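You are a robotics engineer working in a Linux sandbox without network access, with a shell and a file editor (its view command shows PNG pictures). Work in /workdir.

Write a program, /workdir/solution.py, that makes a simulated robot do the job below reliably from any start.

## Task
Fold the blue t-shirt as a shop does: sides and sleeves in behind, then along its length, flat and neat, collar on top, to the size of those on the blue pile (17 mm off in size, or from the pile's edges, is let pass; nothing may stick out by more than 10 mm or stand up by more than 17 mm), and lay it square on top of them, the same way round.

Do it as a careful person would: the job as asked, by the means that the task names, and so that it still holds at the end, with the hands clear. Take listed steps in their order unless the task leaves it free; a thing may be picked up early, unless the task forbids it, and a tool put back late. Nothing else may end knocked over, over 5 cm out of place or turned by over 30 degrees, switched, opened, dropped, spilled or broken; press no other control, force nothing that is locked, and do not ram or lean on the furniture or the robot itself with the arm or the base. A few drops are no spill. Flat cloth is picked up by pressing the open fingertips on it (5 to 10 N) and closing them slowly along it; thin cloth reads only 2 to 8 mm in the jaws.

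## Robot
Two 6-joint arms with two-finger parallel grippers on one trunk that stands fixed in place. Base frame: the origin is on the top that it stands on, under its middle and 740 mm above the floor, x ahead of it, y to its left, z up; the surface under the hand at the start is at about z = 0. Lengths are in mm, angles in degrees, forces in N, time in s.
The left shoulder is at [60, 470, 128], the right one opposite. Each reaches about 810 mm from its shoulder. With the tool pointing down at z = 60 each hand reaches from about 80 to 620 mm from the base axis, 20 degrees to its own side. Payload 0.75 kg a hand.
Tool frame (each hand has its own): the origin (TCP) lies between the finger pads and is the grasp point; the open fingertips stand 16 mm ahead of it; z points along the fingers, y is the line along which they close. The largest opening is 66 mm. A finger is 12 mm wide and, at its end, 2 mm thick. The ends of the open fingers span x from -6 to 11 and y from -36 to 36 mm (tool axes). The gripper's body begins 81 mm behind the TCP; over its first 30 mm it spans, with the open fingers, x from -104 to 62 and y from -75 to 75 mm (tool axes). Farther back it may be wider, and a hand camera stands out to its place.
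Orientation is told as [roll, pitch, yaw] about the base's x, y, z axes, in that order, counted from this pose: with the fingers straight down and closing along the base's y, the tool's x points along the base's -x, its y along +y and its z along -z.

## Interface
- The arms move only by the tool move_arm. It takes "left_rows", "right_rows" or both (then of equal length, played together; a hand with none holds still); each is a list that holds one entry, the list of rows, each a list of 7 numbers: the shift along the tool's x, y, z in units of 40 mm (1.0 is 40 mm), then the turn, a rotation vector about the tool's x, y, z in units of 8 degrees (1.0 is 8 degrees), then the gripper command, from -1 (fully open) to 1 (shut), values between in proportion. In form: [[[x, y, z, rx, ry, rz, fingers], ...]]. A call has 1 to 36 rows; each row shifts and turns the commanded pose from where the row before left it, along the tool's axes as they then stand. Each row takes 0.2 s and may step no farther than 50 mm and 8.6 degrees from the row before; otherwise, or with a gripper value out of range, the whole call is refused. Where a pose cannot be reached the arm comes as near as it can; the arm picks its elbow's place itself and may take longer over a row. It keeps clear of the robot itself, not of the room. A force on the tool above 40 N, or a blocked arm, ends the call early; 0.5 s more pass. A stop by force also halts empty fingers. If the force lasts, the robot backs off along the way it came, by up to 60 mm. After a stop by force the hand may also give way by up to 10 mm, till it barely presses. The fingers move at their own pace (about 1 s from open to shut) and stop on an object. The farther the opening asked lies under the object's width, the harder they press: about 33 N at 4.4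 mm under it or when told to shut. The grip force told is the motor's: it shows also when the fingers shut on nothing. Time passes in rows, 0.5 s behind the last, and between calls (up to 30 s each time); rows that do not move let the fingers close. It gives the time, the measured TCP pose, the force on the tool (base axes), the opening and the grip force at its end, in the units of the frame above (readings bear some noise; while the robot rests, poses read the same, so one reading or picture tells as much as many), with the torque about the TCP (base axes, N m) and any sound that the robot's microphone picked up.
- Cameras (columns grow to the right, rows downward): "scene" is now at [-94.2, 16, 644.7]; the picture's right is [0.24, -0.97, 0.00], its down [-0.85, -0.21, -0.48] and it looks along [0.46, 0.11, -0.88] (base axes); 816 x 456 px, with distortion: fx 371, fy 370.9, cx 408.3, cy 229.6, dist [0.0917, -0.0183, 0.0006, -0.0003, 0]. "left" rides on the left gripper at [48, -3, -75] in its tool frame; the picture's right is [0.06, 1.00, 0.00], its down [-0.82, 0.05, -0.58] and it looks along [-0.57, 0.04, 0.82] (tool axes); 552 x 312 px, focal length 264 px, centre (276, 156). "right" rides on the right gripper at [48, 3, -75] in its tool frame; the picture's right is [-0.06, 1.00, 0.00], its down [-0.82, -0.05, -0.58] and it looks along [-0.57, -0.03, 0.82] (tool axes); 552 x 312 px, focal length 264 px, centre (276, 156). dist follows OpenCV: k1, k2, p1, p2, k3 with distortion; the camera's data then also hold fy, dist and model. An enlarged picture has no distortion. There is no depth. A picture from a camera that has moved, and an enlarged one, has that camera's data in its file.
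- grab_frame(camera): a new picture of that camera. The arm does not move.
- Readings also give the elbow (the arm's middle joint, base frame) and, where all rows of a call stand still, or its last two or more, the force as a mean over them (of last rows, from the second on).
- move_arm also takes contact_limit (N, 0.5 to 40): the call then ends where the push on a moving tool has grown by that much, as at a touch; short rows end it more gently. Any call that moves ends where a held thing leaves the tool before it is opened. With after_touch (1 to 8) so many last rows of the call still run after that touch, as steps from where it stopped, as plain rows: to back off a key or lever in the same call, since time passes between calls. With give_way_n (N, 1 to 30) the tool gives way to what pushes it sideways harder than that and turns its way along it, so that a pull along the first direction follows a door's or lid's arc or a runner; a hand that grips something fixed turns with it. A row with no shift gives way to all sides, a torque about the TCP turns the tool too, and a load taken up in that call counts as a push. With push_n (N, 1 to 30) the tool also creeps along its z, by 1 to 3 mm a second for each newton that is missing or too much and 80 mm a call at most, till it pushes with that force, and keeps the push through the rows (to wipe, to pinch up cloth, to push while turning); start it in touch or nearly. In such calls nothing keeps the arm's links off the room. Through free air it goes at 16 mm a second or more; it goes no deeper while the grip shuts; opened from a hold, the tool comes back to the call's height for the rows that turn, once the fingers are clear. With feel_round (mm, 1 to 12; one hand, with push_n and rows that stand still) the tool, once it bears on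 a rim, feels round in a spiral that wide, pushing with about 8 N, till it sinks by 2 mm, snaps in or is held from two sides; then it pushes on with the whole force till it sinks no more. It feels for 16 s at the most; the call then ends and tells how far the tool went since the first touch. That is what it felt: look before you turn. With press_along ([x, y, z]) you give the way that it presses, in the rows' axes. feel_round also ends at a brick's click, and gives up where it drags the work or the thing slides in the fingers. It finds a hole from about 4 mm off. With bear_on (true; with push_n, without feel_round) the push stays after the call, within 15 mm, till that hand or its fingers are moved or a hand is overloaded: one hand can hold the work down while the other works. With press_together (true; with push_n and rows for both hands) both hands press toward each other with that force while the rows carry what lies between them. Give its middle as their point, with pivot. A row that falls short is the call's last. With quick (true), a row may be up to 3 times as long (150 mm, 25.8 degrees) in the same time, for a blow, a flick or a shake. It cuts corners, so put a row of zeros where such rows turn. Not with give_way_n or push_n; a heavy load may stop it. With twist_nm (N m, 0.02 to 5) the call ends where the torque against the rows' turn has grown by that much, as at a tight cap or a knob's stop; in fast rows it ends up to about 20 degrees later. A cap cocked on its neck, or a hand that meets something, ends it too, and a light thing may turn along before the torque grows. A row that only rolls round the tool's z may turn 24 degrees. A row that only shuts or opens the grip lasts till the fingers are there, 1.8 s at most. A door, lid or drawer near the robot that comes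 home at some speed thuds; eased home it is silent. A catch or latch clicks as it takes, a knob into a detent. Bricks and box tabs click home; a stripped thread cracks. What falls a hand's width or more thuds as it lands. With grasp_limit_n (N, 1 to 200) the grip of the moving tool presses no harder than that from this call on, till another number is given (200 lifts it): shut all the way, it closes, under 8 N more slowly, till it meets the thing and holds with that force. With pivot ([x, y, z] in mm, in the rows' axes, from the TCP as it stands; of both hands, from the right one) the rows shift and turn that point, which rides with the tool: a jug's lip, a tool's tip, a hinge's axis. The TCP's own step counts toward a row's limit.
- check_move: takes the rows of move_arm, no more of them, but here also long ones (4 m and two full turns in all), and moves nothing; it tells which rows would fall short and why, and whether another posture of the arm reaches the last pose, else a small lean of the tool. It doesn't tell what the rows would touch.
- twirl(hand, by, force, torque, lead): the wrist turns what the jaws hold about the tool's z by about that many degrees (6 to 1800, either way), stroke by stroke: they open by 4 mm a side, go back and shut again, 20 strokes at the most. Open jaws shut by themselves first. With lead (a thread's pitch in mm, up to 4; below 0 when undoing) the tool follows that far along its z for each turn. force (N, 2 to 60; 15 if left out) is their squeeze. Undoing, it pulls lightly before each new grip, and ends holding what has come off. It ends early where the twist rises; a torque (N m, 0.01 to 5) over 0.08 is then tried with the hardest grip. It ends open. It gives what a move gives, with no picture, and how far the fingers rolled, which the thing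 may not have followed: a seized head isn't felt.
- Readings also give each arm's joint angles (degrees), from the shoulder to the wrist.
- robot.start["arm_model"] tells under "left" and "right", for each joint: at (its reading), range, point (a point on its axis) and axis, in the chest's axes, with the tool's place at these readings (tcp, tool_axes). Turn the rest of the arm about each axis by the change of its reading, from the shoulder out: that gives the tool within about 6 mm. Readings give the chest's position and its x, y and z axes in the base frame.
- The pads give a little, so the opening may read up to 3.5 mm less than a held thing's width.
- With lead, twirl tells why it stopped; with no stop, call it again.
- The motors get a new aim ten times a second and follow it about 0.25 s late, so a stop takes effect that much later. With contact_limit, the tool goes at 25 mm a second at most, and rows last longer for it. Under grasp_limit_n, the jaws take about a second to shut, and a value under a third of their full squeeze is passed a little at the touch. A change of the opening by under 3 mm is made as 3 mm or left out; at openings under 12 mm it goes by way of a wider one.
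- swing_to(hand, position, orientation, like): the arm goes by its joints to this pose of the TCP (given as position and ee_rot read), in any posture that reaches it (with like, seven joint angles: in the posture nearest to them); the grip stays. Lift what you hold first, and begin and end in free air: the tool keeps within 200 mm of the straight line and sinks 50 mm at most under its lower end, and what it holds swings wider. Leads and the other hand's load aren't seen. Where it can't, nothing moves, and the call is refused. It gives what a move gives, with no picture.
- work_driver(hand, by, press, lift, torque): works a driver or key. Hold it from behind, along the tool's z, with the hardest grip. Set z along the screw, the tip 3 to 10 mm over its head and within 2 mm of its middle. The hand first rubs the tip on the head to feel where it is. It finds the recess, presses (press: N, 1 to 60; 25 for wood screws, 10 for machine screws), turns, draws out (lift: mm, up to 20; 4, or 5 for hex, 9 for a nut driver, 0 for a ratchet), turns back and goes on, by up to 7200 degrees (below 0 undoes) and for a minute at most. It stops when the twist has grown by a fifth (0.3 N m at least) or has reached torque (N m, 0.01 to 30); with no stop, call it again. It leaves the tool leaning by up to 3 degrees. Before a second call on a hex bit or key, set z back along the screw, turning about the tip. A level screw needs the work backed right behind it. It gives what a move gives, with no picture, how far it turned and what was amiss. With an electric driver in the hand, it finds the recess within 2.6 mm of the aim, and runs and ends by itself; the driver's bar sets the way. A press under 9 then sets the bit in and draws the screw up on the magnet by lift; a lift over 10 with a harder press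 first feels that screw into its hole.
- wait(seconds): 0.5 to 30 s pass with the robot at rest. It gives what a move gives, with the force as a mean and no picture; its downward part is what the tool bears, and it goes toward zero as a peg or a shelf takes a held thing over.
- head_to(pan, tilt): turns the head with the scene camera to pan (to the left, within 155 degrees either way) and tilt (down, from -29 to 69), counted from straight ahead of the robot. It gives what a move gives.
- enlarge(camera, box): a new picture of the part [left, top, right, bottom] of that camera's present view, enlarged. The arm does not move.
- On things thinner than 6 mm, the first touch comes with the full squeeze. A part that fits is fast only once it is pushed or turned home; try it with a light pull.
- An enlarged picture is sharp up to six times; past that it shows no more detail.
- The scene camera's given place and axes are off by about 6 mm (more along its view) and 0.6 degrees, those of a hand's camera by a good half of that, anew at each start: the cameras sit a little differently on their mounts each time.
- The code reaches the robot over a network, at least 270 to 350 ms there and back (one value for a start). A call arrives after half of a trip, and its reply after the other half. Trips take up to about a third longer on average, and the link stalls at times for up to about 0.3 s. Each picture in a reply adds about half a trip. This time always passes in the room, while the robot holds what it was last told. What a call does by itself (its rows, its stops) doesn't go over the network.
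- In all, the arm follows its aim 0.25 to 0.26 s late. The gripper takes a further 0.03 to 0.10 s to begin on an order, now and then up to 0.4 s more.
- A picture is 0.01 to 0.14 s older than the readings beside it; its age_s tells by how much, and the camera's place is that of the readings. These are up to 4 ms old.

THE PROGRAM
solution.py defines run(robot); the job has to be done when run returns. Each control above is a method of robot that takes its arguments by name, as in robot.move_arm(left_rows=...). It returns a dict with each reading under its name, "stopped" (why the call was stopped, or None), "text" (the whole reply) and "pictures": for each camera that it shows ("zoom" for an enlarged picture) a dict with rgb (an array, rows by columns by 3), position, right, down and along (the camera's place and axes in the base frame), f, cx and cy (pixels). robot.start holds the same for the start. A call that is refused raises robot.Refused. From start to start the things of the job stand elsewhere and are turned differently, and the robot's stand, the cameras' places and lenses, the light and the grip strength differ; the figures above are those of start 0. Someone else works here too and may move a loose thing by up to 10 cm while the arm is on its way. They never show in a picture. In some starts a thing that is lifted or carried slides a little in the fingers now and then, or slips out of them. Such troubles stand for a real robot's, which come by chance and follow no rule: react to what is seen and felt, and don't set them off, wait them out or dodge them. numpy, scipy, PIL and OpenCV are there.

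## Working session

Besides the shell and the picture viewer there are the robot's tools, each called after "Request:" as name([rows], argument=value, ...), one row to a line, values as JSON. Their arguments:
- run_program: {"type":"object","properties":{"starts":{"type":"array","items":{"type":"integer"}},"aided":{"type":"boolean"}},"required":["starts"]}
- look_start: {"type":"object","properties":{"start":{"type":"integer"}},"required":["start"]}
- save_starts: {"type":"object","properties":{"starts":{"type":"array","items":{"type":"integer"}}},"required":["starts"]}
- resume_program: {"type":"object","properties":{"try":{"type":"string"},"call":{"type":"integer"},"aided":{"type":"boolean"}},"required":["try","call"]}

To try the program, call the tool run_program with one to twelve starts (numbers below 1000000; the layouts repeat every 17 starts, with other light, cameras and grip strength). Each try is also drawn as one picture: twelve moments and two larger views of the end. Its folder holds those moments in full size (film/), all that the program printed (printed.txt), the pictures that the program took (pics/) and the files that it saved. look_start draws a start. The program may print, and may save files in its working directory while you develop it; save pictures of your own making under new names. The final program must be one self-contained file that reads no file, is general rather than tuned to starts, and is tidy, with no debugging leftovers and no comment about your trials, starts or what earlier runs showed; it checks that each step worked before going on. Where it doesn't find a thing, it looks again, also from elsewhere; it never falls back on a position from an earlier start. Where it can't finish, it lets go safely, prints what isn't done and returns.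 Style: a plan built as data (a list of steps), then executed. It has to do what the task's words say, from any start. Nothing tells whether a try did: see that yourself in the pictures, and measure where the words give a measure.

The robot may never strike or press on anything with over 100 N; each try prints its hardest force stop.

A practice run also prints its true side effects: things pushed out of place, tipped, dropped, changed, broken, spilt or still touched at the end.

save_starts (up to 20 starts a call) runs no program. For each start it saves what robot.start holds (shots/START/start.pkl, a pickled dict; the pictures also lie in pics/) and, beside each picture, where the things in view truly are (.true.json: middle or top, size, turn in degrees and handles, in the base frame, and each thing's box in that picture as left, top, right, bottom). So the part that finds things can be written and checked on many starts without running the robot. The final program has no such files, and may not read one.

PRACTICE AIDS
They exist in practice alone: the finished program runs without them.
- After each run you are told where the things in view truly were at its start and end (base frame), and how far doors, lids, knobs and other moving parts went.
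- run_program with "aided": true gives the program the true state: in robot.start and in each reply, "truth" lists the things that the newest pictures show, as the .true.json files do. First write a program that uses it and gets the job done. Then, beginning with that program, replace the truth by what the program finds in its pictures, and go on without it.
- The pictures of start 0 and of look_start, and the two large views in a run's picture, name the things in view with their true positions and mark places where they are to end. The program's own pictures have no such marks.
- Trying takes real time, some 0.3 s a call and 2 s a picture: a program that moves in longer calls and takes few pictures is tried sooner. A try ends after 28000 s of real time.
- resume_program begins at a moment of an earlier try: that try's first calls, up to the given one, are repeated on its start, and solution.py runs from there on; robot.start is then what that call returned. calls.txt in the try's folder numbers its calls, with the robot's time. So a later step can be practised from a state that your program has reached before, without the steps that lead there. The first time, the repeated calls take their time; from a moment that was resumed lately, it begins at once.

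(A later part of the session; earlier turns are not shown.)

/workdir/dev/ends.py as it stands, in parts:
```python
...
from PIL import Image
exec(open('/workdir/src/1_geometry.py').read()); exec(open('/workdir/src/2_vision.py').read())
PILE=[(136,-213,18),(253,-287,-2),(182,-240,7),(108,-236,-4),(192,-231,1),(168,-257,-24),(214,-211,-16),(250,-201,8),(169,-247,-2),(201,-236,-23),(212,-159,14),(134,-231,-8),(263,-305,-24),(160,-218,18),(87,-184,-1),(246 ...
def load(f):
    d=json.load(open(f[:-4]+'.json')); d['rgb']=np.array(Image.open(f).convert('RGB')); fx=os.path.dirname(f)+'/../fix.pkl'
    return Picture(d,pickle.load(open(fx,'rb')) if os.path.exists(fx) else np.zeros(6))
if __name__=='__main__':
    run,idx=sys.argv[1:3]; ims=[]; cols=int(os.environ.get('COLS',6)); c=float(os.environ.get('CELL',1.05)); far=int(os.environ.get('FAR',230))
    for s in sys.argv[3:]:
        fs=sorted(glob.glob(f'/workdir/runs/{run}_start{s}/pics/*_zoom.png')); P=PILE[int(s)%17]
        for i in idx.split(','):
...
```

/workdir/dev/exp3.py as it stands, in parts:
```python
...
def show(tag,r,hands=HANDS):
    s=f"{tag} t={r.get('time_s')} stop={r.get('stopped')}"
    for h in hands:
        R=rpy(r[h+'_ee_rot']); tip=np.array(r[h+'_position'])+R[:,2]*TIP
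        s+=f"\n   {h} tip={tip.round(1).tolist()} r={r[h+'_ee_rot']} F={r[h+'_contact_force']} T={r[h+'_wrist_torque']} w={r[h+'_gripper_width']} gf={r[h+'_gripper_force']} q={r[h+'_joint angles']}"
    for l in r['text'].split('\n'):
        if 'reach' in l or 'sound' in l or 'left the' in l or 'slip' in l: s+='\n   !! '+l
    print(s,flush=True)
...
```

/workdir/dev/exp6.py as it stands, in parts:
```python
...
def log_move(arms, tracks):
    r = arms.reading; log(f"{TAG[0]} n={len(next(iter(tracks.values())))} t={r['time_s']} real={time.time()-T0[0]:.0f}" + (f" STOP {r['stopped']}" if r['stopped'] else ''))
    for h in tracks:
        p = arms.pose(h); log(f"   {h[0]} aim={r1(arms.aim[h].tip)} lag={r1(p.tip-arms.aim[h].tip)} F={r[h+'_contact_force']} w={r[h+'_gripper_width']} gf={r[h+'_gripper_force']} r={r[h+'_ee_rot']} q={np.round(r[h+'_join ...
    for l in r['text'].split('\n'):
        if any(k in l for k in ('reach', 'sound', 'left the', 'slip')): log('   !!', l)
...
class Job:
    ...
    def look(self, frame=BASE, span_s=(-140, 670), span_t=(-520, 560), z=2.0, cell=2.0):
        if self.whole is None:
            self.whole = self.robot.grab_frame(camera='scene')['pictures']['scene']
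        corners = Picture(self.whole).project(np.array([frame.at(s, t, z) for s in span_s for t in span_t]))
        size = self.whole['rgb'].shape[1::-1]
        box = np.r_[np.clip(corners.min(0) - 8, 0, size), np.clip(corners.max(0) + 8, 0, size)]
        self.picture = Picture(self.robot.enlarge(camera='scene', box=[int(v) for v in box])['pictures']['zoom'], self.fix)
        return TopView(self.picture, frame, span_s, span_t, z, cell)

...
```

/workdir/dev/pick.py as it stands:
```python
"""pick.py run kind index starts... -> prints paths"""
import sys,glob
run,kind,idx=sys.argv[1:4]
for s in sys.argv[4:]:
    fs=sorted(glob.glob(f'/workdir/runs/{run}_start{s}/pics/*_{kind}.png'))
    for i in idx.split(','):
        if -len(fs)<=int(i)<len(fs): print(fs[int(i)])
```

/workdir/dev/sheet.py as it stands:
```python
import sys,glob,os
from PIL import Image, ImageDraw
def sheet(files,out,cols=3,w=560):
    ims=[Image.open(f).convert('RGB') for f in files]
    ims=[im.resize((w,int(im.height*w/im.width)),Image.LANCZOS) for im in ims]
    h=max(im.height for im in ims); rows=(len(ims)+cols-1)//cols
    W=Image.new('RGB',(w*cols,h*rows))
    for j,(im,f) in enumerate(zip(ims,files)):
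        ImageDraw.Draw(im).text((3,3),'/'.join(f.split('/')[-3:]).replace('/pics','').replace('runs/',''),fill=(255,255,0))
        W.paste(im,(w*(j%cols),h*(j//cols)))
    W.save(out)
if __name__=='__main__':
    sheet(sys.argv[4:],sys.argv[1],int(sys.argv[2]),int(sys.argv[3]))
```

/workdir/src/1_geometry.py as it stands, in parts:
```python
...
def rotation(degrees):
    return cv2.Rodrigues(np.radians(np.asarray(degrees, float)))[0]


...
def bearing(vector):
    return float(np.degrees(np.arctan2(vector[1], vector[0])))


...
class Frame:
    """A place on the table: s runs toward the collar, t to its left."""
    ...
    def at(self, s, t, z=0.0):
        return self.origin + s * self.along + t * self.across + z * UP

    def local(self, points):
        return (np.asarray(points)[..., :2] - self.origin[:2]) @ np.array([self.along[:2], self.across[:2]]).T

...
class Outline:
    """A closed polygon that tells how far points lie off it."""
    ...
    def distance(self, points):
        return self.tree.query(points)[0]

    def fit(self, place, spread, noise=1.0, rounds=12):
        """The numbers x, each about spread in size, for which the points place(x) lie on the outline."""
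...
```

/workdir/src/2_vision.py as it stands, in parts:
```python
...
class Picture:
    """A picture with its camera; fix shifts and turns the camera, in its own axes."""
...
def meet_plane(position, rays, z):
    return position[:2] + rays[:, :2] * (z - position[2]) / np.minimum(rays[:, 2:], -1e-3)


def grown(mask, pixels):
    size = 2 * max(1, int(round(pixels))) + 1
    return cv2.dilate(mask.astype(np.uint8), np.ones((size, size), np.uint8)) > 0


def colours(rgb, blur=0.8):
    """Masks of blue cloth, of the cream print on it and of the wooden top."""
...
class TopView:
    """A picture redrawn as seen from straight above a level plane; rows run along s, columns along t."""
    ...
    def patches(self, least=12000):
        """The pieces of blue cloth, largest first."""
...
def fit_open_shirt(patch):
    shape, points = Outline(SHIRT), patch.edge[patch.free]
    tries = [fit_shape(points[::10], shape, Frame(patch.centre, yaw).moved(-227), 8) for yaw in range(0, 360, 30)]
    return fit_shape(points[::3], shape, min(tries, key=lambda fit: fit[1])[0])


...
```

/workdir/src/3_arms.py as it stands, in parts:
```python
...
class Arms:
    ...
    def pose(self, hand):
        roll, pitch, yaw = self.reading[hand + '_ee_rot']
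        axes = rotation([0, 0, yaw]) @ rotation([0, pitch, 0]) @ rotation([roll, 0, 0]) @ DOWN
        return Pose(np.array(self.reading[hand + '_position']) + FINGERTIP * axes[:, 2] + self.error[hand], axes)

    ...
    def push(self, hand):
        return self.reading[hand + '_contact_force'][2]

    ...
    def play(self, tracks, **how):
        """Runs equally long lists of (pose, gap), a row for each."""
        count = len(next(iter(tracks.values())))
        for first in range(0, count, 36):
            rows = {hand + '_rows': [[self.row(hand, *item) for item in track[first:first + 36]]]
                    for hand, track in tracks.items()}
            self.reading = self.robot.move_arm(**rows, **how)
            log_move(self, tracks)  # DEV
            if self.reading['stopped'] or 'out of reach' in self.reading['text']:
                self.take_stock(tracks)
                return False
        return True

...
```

```bash
cd /workdir; grep -A1 CHECK runs/010_start0/log.txt | cut -c1-900 | head -5;  python3 - <<'EOF'
import pickle,re,numpy as np
az=[50] + list(np.arange(71, 81, .5)) + list(range(85, 150, 5))
for name,tag,kw,r in pickle.load(open('runs/010_start0/raw.pkl','rb')):
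    if name=='check_move': print(list(kw)[0][0], [float(az[int(k)-1]) for k in sorted(set(re.findall(r'row (\d+)',r['text'])),key=int)][:40], len(r['text']))
EOF
python3 dev/sheet.py /tmp/s.png 6 300 $(python3 dev/pick.py 010 left 1,2,3,4,5,6 4) $(python3 dev/pick.py 010 right 1,2,3,4,5,6 4)
```

```text
CHECK left 150 60 0 {'stopped': None, 'left hand would fall short': "row 17, 18, 19, 20, 21, 22, 23, 24, 25, 26, 27, 28, 29, 30, 31, 32, 33, 34 (row 17: the arm would meet the robot's body; short by 4.0 mm and 2.0 degrees; no clear posture reaches the last pose from here)", 'truth': [{'name': 'blue t-shirt', 'centre': [290.0, 169.0, 2.0], 'corners': [[374.0, 433.0, 3.0], [40.0, 306.0, 2.0], [80.0, -24.0, 2.0], [434.0, -68.0, 3.0]], 'top_z': 9.0, 'own_corners': [[40.0, 306.0, 2.0], [80.0, -24.0, 2.0], [434.0, -68.0, 3.0], [374.0, 433.0, 3.0]], 'lies_open': 1.0, 'neck': [491.0, 193.0, 2.0]}, {'name': 'folded blue t-shirt', 'centre': [136.0, -213.0, 31.0], 'size': [189.0, 229.0, 21.0], 'yaw': -72.0, 'tilt': 0, 'foot_top_z': [21.0, 42.0]}, {'name': 'folded blue t-shirt', 'centre': [150.0, -214.0, 10.0], 'size': [189.0, 229.0, 21.0], 'yaw': -74.0, 'tilt': 0, 'foot_top_z': [-2.0, 22.0]}]} left
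CHECK left 250 60 0 {'stopped': None, 'left hand would fall short': "row 15, 16, 17, 18, 19, 20, 21, 22, 23, 24, 25, 26, 27, 28, 29, 30, 31, 32, 33, 34 (row 15: the arm would meet the robot's body; short by 3.0 mm and 1.0 degrees; no clear posture reaches the last pose from here)", 'truth': [{'name': 'blue t-shirt', 'centre': [290.0, 169.0, 2.0], 'corners': [[374.0, 433.0, 3.0], [40.0, 306.0, 2.0], [80.0, -24.0, 2.0], [434.0, -68.0, 3.0]], 'top_z': 9.0, 'own_corners': [[40.0, 306.0, 2.0], [80.0, -24.0, 2.0], [434.0, -68.0, 3.0], [374.0, 433.0, 3.0]], 'lies_open': 1.0, 'neck': [491.0, 193.0, 2.0]}, {'name': 'folded blue t-shirt', 'centre': [136.0, -213.0, 31.0], 'size': [189.0, 229.0, 21.0], 'yaw': -72.0, 'tilt': 0, 'foot_top_z': [21.0, 42.0]}, {'name': 'folded blue t-shirt', 'centre': [150.0, -214.0, 10.0], 'size': [189.0, 229.0, 21.0], 'yaw': -74.0, 'tilt': 0, 'foot_top_z': [-2.0, 22.0]
CHECK left 400 100 0 {'stopped': None, 'left hand would fall short': "row 15, 16, 17, 18, 19, 20, 21, 22, 23, 24, 25, 26, 27, 28, 29, 30, 31, 32, 33, 34 (row 15: the arm would meet the robot's body; short by 5.0 mm and 1.0 degrees; no clear posture reaches the last pose from here)", 'truth': [{'name': 'blue t-shirt', 'centre': [290.0, 169.0, 2.0], 'corners': [[374.0, 433.0, 3.0], [40.0, 306.0, 2.0], [80.0, -24.0, 2.0], [434.0, -68.0, 3.0]], 'top_z': 9.0, 'own_corners': [[40.0, 306.0, 2.0], [80.0, -24.0, 2.0], [434.0, -68.0, 3.0], [374.0, 433.0, 3.0]], 'lies_open': 1.0, 'neck': [491.0, 193.0, 2.0]}, {'name': 'folded blue t-shirt', 'centre': [136.0, -213.0, 31.0], 'size': [189.0, 229.0, 21.0], 'yaw': -72.0, 'tilt': 0, 'foot_top_z': [21.0, 42.0]}, {'name': 'folded blue t-shirt', 'centre': [150.0, -214.0, 10.0], 'size': [189.0, 229.0, 21.0], 'yaw': -74.0, 'tilt': 0, 'foot_top_z': [-2.0, 22.0
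CHECK left 480 60 30 {'stopped': None, 'left hand would fall short': "row 15, 16, 17, 18, 19, 20, 21, 22, 23, 24, 25, 26, 27, 28, 29, 30, 31, 32, 33, 34 (row 15: the arm would meet the robot's body; short by 8.0 mm and 1.0 degrees; no clear posture reaches the last pose from here)", 'truth': [{'name': 'blue t-shirt', 'centre': [290.0, 169.0, 2.0], 'corners': [[374.0, 433.0, 3.0], [40.0, 306.0, 2.0], [80.0, -24.0, 2.0], [434.0, -68.0, 3.0]], 'top_z': 9.0, 'own_corners': [[40.0, 306.0, 2.0], [80.0, -24.0, 2.0], [434.0, -68.0, 3.0], [374.0, 433.0, 3.0]], 'lies_open': 1.0, 'neck': [491.0, 193.0, 2.0]}, {'name': 'folded blue t-shirt', 'centre': [136.0, -213.0, 31.0], 'size': [189.0, 229.0, 21.0], 'yaw': -72.0, 'tilt': 0, 'foot_top_z': [21.0, 42.0]}, {'name': 'folded blue t-shirt', 'centre': [150.0, -214.0, 10.0], 'size': [189.0, 229.0, 21.0], 'yaw': -74.0, 'tilt': 0, 'foot_top_z': [-2.0, 22.0
CHECK left 520 80 50 {'stopped': None, 'left hand would fall short': "row 15, 16, 17, 18, 19, 20, 21, 22, 23, 24, 25, 26, 27, 28, 29, 30, 31, 32, 33, 34 (row 15: the arm would meet the robot's body; short by 8.0 mm and 1.0 degrees; no clear posture reaches the last pose from here)", 'truth': [{'name': 'blue t-shirt', 'centre': [290.0, 169.0, 2.0], 'corners': [[374.0, 433.0, 3.0], [40.0, 306.0, 2.0], [80.0, -24.0, 2.0], [434.0, -68.0, 3.0]], 'top_z': 9.0, 'own_corners': [[40.0, 306.0, 2.0], [80.0, -24.0, 2.0], [434.0, -68.0, 3.0], [374.0, 433.0, 3.0]], 'lies_open': 1.0, 'neck': [491.0, 193.0, 2.0]}, {'name': 'folded blue t-shirt', 'centre': [136.0, -213.0, 31.0], 'size': [189.0, 229.0, 21.0], 'yaw': -72.0, 'tilt': 0, 'foot_top_z': [21.0, 42.0]}, {'name': 'folded blue t-shirt', 'centre': [150.0, -214.0, 10.0], 'size': [189.0, 229.0, 21.0], 'yaw': -74.0, 'tilt': 0, 'foot_top_z': [-2.0, 22.0
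l [78.5] 231
l [77.5] 239
l [77.5] 239
l [77.5] 239
l [77.5] 239
l [77.0] 243
r [78.0] 236
r [77.5] 240
r [77.5] 240
r [77.5] 240
r [77.5] 240
r [77.0] 244
```

View /tmp/s.png

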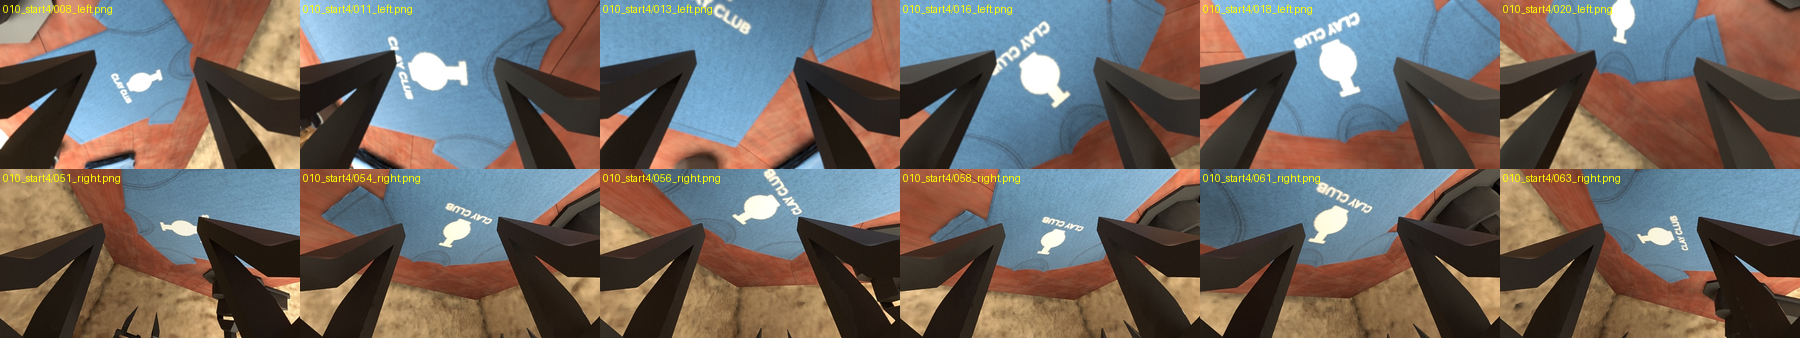

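```bash
cd /workdir; cat > dev/cal.py <<'EOF'
import sys,glob,json,pickle,os,numpy as np,cv2
from PIL import Image
for f in ('1_geometry','2_vision'): exec(open(f'/workdir/src/{f}.py').read())
DOWN=np.diag([-1.,1,-1]); J6=[0,1,3,4,5,6]
def load(f):
    d=json.load(open(f[:-4]+'.json')); d['rgb']=np.array(Image.open(f).convert('RGB')); return d
def chain(m,q):
    R=np.eye(3); t=np.array([0,0,128.]); out=[]
    for i in J6:
        a,p=np.array(m['axis'][i]),np.array(m['point'][i]); out.append((R@a,R@p+t))
        Ri=rotation(a*(q[i]-m['at'][i])); t=t+R@(p-Ri@p); R=R@Ri
    return out,R@np.array(m['tcp'])+t
def jac(m,q,tip):
    return np.array([np.r_[np.cross(a,tip-p)*np.pi/180,a] for a,p in chain(m,q)[0]]).T
class Multi(Outline):
    def __init__(s,polys):
        o=[Outline(p) for p in polys]; s.points=np.vstack([x.points for x in o]); s.normals=np.vstack([x.normals for x in o]); s.tree=cKDTree(s.points)
def subpix(field,mask):
    "points where field crosses zero, near mask"
    out=[]
    for ax in (0,1):
        a=field[:-1,:-1]; b=field[1:,:-1] if ax==0 else field[:-1,1:]
        r,c=np.nonzero((a*b<0)&mask[:-1,:-1]); f=a[r,c]/(a[r,c]-b[r,c]); out.append(np.c_[c+f*(ax==1),r+f*(ax==0)])
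    return np.vstack(out)
def edges(rgb):
    cloth,prnt,wood=colours(rgb,1.0)
    red,green,blue=cv2.GaussianBlur(rgb.astype(np.float32),(0,0),1.0).transpose(2,0,1); tint=(blue-red)/(blue+red+20)
    return subpix(tint+.03,grown(wood,3)&grown(cloth,2))
if __name__=='__main__':
  DATA=[]
  for d in sorted(glob.glob('/workdir/runs/010_start*')):
    raw=pickle.load(open(d+'/raw.pkl','rb')); fix=pickle.load(open(d+'/fix.pkl','rb')); model=raw[0][3]['arm_model']
    tr=[t for t in raw[0][3]['truth'] if t['name']=='blue t-shirt'][0]; oc=np.array(tr['own_corners'])[:,:2]; hem=(oc[0]+oc[1])/2
    true=Frame(hem,bearing(oc[0]-oc[1]+oc[3]-oc[2])-90)
    pic=Picture(load(sorted(glob.glob(d+'/pics/*_zoom.png'))[0]),fix); v=TopView(pic,true,(-30,480),(-290,290),2,1.0); patch=v.patches()[0]
    shirt,_=fit_open_shirt(patch); print(d[-7:],'scene frame off truth',np.round(true.local(shirt.at(225,0))-(225,0),1),round(shirt.yaw-true.yaw,2))
    conv=lambda P: true.at(*shirt.local(P).T[:,:,None])[:,:2]
    target=Multi([conv(patch.corners)])
    files={h:sorted(glob.glob(d+f'/pics/*_{h}.png'))[1:] for h in('left','right')}; prev=None
    for k,(name,tag,kw,r) in enumerate(raw):
        if name=='move_arm': rows=kw
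        if name!='grab_frame' or kw['camera']=='scene': continue
        h=kw['camera']; p=Picture(load(files[h].pop(0))); ro=r[h+'_ee_rot']; ax=rotation([0,0,ro[2]])@rotation([0,ro[1],0])@rotation([ro[0],0,0])@DOWN; tip=np.array(r[h+'_position'])+16*ax[:,2]
        rays=p.rays(edges(p.rgb)); rays/=np.linalg.norm(rays,axis=1,keepdims=True); first=meet_plane(p.position,rays,2); span=(2-p.position[2])/np.minimum(rays[:,2],-1e-3)
        u=np.flatnonzero((rays[:,2]<-.35)&(target.distance(first)<25+.12*span)); u=u[::len(u)//400+1]
        if len(u)<80: continue
        rays,noise=rays[u],0.4+0.003*span[u]/-rays[u,2]
        def place(x): T=rotation(x[3:]); return meet_plane(tip+x[:3]+T@(p.position-tip),rays@T.T,2)
        e=target.fit(place,(12,12,10,3,3,3),noise,rounds=24); res=target.distance(place(e))/noise
        pts=place(e); n=target.normals[target.tree.query(pts)[1]]; A=np.array([((place(e+.01*v)-pts)*n).sum(1)/.01/noise*(res<2.5) for v in np.eye(6)]); H=A@A.T*40/len(pts)
        last=np.array(rows[h+'_rows'][0][-1]); twist=np.r_[ax@last[:3]*40,ax@last[3:6]*8]; J=jac(model[h],r[h+'_joint angles'],tip)
        DATA.append(dict(run=d[-7:],hand=h,q=np.array(r[h+'_joint angles']),tip=tip,axes=ax,e=e,H=H,J=J,res=np.median(res),inl=np.mean(res<2.5),dq=np.linalg.solve(J,twist),chain=chain(model[h],r[h+'_joint angles'])[0],F=r[h+'_contact_force'],T=r[h+'_wrist_torque']))
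  pickle.dump(DATA,open('/tmp/cal.pkl','wb'))
  np.set_printoptions(precision=1,suppress=True,linewidth=200)
  for x in DATA[:32]: print(x['run'],x['hand'][0],x['e'],'dq',np.linalg.solve(x['J'],x['e']),'sd',np.sqrt(np.diag(np.linalg.inv(x['H']+1e-6*np.eye(6))))[[0,2,3,5]],round(x['inl'],2),np.sign(x['dq']).astype(int))
EOF
python3 dev/cal.py
```

```text
_start0 scene frame off truth [ 6.9 -0.9] 0.09Traceback (most recent call last):
  File "/workdir/dev/cal.py", line 43, in <module>
    h=kw['camera']; p=Picture(load(files[h].pop(0))); ro=r[h+'_ee_rot']; ax=rotation([0,0,ro[2]])@rotation([0,ro[1],0])@rotation([ro[0],0,0])@DOWN; tip=np.array(r[h+'_position'])+16*ax[:,2]
                                                         ~^^^^^^^^^^^^^
KeyError: 'left_ee_rot'
```

```bash
cd /workdir && ls && ls dev src && cat build.sh && wc -l src/* && cat src/1_geometry.py
```

```text
build.sh
dev
pics
runs
shots
solution.py
src
start0
dev:
cal.py
dry.py
ends.py
exp3.py
exp5.py
exp6.py
lib0.py
lib1.py
lib2.py
pick.py
pinches.py
see.py
sheet.py
stuck.py
tilts.py
tops.py
tv.py
tv2.py
vis.py
widths.py

src:
1_geometry.py
2_vision.py
3_arms.py
4_exp.py
4_probe.py
cat src/1_geometry.py src/2_vision.py src/3_arms.py src/4_${1:-exp}.py > solution.py
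   86 src/1_geometry.py
  201 src/2_vision.py
  147 src/3_arms.py
  186 src/4_exp.py
  148 src/4_probe.py
  768 total
from collections import namedtuple

import cv2
import numpy as np
from scipy.spatial import cKDTree

UP = np.array([0.0, 0.0, 1.0])
LEVEL = np.array([1.0, 1.0, 0.0])


# ---------------------------------------------------------------- geometry

def rotation(degrees):
    return cv2.Rodrigues(np.radians(np.asarray(degrees, float)))[0]


def turn_between(a, b):
    """The rotation vector, in a's own axes, that takes axes a to axes b."""
    return np.degrees(cv2.Rodrigues(a.T @ b)[0].ravel())


def heading(angle):
    return np.array([np.cos(np.radians(angle)), np.sin(np.radians(angle)), 0.0])


def bearing(vector):
    return float(np.degrees(np.arctan2(vector[1], vector[0])))


def wrap(angle):
    return (angle + 180) % 360 - 180


class Frame:
    """A place on the table: s runs toward the collar, t to its left."""

    def __init__(self, origin, yaw):
        self.origin = np.array([origin[0], origin[1], 0.0])
        self.yaw = float(wrap(yaw))
        self.along, self.across = heading(yaw), heading(yaw + 90)

    def at(self, s, t, z=0.0):
        return self.origin + s * self.along + t * self.across + z * UP

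    def local(self, points):
        return (np.asarray(points)[..., :2] - self.origin[:2]) @ np.array([self.along[:2], self.across[:2]]).T

    def moved(self, s=0.0, t=0.0, turn=0.0):
        return Frame(self.at(s, t), self.yaw + turn)


BASE = Frame((0, 0), 0)


class Outline:
    """A closed polygon that tells how far points lie off it."""

    def __init__(self, corners):
        points, normals = [], []
        for a, b in zip(corners, np.roll(corners, -1, axis=0)):
            length = max(np.linalg.norm(b - a), 1e-6)
            count = int(length / 2) + 1
            points.append(a + (np.arange(count)[:, None] + 0.5) / count * (b - a))
            normals.append(np.tile([a[1] - b[1], b[0] - a[0]], (count, 1)) / length)
        self.points, self.normals = np.vstack(points), np.vstack(normals)
        self.tree = cKDTree(self.points)

    def distance(self, points):
        return self.tree.query(points)[0]

    def fit(self, place, spread, noise=1.0, rounds=12):
        """The numbers x, each about spread in size, for which the points place(x) lie on the outline."""
        spread = np.asarray(spread, float)
        x = np.zeros(len(spread))
        for tolerance in np.geomspace(20, 2, rounds):
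            points = place(x * spread)
            distance, nearest = self.tree.query(points)
            normal = self.normals[nearest]
            weight = 1 / noise / np.hypot(1, distance / noise / tolerance) ** 2
            miss = ((points - self.points[nearest]) * normal).sum(1) * weight
            slope = np.array([((place((x + 0.01 * e) * spread) - points) * normal).sum(1) * weight / 0.01
                              for e in np.eye(len(x))])
            share = min(1.0, 40 / len(points))
            x -= np.linalg.solve(share * slope @ slope.T + np.eye(len(x)), share * slope @ miss + x)
        return x * spread
```

```bash
cd /workdir && cat src/2_vision.py
```

```text
# ---------------------------------------------------------------- vision

HALF_SHIRT = [(0, 167), (262, 167), (248, 204), (338, 258), (397, 165), (417, 120), (436, 68), (450, 54), (438, 30)]
SHIRT = np.array(HALF_SHIRT + [(434, 0)] + [(s, -t) for s, t in HALF_SHIRT[::-1]], float)


class Picture:
    """A picture with its camera; fix shifts and turns the camera, in its own axes."""

    def __init__(self, data, fix=np.zeros(6)):
        self.data, self.rgb = data, np.ascontiguousarray(data['rgb'])
        axes = np.array([data['right'], data['down'], data['along']], float).T
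        self.position = np.asarray(data['position'], float) + axes @ fix[:3]
        self.axes = axes @ rotation(fix[3:])
        self.focal = np.array([data['f'], data.get('fy') or data['f']], float)
        self.centre = np.array([data['cx'], data['cy']], float)

    def project(self, points):
        ray = (points - self.position) @ self.axes
        flat = ray[..., :2] / np.maximum(ray[..., 2:], 1e-3)
        if self.data.get('dist') is not None:
            k1, k2 = self.data['dist'][:2]
            r2 = np.minimum((flat ** 2).sum(-1, keepdims=True), 4.0)
            flat = flat * (1 + r2 * (k1 + r2 * k2))
        return self.centre + self.focal * flat

    def rays(self, pixels):
        """For a picture without distortion."""
        return np.c_[(pixels - self.centre) / self.focal, np.ones(len(pixels))] @ self.axes.T


def meet_plane(position, rays, z):
    return position[:2] + rays[:, :2] * (z - position[2]) / np.minimum(rays[:, 2:], -1e-3)


def grown(mask, pixels):
    size = 2 * max(1, int(round(pixels))) + 1
    return cv2.dilate(mask.astype(np.uint8), np.ones((size, size), np.uint8)) > 0


def colours(rgb, blur=0.8):
    """Masks of blue cloth, of the cream print on it and of the wooden top."""
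    red, green, blue = cv2.GaussianBlur(rgb.astype(np.float32), (0, 0), blur).transpose(2, 0, 1)
    tint = (blue - red) / (blue + red + 20)
    deep = ~grown(tint < 0.1, 1)
    cloth = (tint > -0.08) & grown(deep, 3)
    wood = (tint < -0.2) & (green < 0.75 * red)
    level = np.median(green[deep]) if deep.any() else 255
    return cloth, (red > 1.25 * level) & (green > 0.85 * red), wood


class TopView:
    """A picture redrawn as seen from straight above a level plane; rows run along s, columns along t."""

    def __init__(self, picture, frame, span_s, span_t, z, cell):
        self.frame, self.cell = frame, cell
        self.s, self.t = np.arange(*span_s, cell), np.arange(*span_t, cell)
        pixels = picture.project(frame.at(self.s[:, None, None], self.t[None, :, None], z))
        self.rgb = cv2.remap(picture.rgb, pixels.astype(np.float32), None, cv2.INTER_LINEAR)
        self.cloth, self.print, self.wood = colours(self.rgb)

    def points(self, rows, cols):
        return self.frame.at(self.s[0] + self.cell * rows[:, None], self.t[0] + self.cell * cols[:, None])[:, :2]

    def patches(self, least=12000):
        """The pieces of blue cloth, largest first."""
        mask = self.cloth | (self.print & grown(self.cloth, 12 / self.cell))
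        mask = ~grown(~grown(mask, 1), 1)
        contours = cv2.findContours(mask.astype(np.uint8), cv2.RETR_EXTERNAL, cv2.CHAIN_APPROX_NONE)[0]
        found = [Patch(self, c) for c in contours if cv2.contourArea(c) * self.cell ** 2 > least]
        return sorted(found, key=lambda patch: -patch.area)


class Patch:
    """A piece of blue cloth: its points, those of its print, and its edge (free where wood lies beside it)."""

    def __init__(self, view, contour):
        mask = cv2.drawContours(np.zeros(view.cloth.shape, np.uint8), [contour], -1, 1, -1) > 0
        cols, rows = contour[:, 0].T
        self.area = mask.sum() * view.cell ** 2
        self.body = view.points(*np.nonzero(mask))
        self.print = view.points(*np.nonzero(mask & view.print))
        self.centre = self.body.mean(0)
        self.edge = view.points(rows, cols)
        self.free = grown(view.wood, 6 / view.cell)[rows, cols]
        cols, rows = cv2.approxPolyDP(contour, 1.0, True)[:, 0].T
        self.corners = view.points(rows, cols)


def fit_shape(points, shape, frame, rounds=12):
    """Moves frame till the points lie on shape; gives it and the mean miss."""
    middle = shape.points.mean(0)

    def moved(x):
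        return frame.moved(*(middle + x[:2]), x[2]).moved(*-middle)

    found = moved(shape.fit(lambda x: moved(x).local(points), (60, 60, 20), rounds=rounds))
    return found, float(np.minimum(shape.distance(found.local(points)), 30).mean())


def fit_open_shirt(patch):
    shape, points = Outline(SHIRT), patch.edge[patch.free]
    tries = [fit_shape(points[::10], shape, Frame(patch.centre, yaw).moved(-227), 8) for yaw in range(0, 360, 30)]
    return fit_shape(points[::3], shape, min(tries, key=lambda fit: fit[1])[0])


def scene_fix(picture, patch, frame, z):
    """The shift and turn of the scene camera that give the open shirt its true shape."""
    edge = patch.edge[patch.free][::3]
    rays = (np.c_[edge, np.full(len(edge), z)] - picture.position) @ picture.axes

    def place(fix):
        fixed = Picture(picture.data, fix)
        return frame.local(meet_plane(fixed.position, rays @ fixed.axes.T, z))

    return Outline(SHIRT).fit(place, (5, 5, 9, 0.6, 0.6, 0.6), noise=0.7)


def hand_error(picture, tip, outline, z, height_spread):
    """How far a hand lies and is turned off its reading, from the cloth's edge in its camera; None if unseen."""
    cloth, _, wood = colours(picture.rgb, 1.0)
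    rows, cols = np.nonzero(cloth & grown(~cloth, 1) & grown(wood, 3))
    rays = picture.rays(np.c_[cols, rows])
    rays /= np.linalg.norm(rays, axis=1, keepdims=True)
    span = (z - picture.position[2]) / np.minimum(rays[:, 2], -1e-3)
    first = meet_plane(picture.position, rays, z)
    usable = np.flatnonzero((rays[:, 2] < -0.3) & (outline.distance(first) < 25 + 0.2 * np.linalg.norm(first - tip[:2], axis=1)))
    if len(usable) < 60:
        return None
    usable = usable[::len(usable) // 300 + 1]
    rays, noise = rays[usable], 0.6 + 0.006 * span[usable] / -rays[usable, 2]

    def place(x):
        turn = rotation(x[3:])
        return meet_plane(tip + x[:3] + turn @ (picture.position - tip), rays @ turn.T, z)

    error = outline.fit(place, (10, 10, height_spread, 3, 3, 3), noise, rounds=16)
    return error if np.median(outline.distance(place(error)) / noise) < 2 else None


class Panel:
    """A shirt with its sides folded in. Its frame lies at the middle of the end without the collar."""

    def __init__(self, patch, yaw):
        self.patch = patch
        frame = Frame(patch.centre, yaw)
        for _ in range(3):
            s, left, right = self.sides(frame)
            slope, offset = line_through(s, (left + right) / 2)
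            frame = frame.moved(0, offset, np.degrees(np.arctan(slope)))
        edge = frame.local(patch.edge)
        near = edge[(edge[:, 0] < 0) & (abs(edge[:, 1]) < 0.35 * np.median(left - right))]
        self.skew, start = line_through(near[:, 1], near[:, 0])
        self.frame = frame.moved(start)
        self.edge = self.frame.local(patch.edge)
        self.length = self.edge[:, 0].max()
        s, left, right = self.sides(self.frame)
        self.taper, self.base_width = line_through(s, left - right)
        self.width = self.width_at(self.length / 2)
        self.sticks_out = float((abs(self.edge[:, 1]) - self.width_at(self.edge[:, 0]) / 2).max())

    def sides(self, frame):
        edge = frame.local(self.patch.edge)
        stations = np.arange(edge[:, 0].min() + 25, edge[:, 0].max() - 40, 6.0)
        cuts = [edge[abs(edge[:, 0] - s) < 3, 1] for s in stations]
        return stations, np.array([cut.max() for cut in cuts]), np.array([cut.min() for cut in cuts])

    def width_at(self, s):
        return self.base_width + self.taper * s

    def corner(self, side, back, inset):
        """The point that lies inset from a side (+1 is left) and back from the collar end."""
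        beside = self.edge[abs(self.edge[:, 0] - (self.length - 25 - back)) < 20, 1]
        t = side * (np.median(side * beside[side * beside > 30]) - inset)
        return self.edge[abs(self.edge[:, 1] - t) < 2, 0].max() - back, t


def line_through(x, y):
    """Slope and offset of a line that ignores stray points."""
    weight = np.ones(len(x))
    for _ in range(6):
        slope, offset = np.polyfit(x, y, 1, w=weight)
        weight = 1 / np.hypot(1, (y - slope * x - offset) / 2)
    return float(slope), float(offset)


def collar_bearing(patch):
    """The way from the lettering to the top of the picture printed on a shirt."""
    spread = patch.print - patch.print.mean(0)
    yaws = np.arange(0, 180, 2)
    cells = set(map(tuple, np.round(spread / 4).astype(int)))
    mirrored = []
    for yaw in yaws:
        across = heading(yaw + 90)[:2]
        image = spread[::7] - 2 * np.outer(spread[::7] @ across, across)
        mirrored.append(sum(cell in cells for cell in map(tuple, np.round(image / 4).astype(int))))
    yaw = yaws[np.argmax(mirrored)]
    s, t = Frame((0, 0), yaw).local(spread).T
    return float(yaw if s[abs(t) > 0.65 * abs(t).max()].mean() < 0 else yaw - 180)
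```

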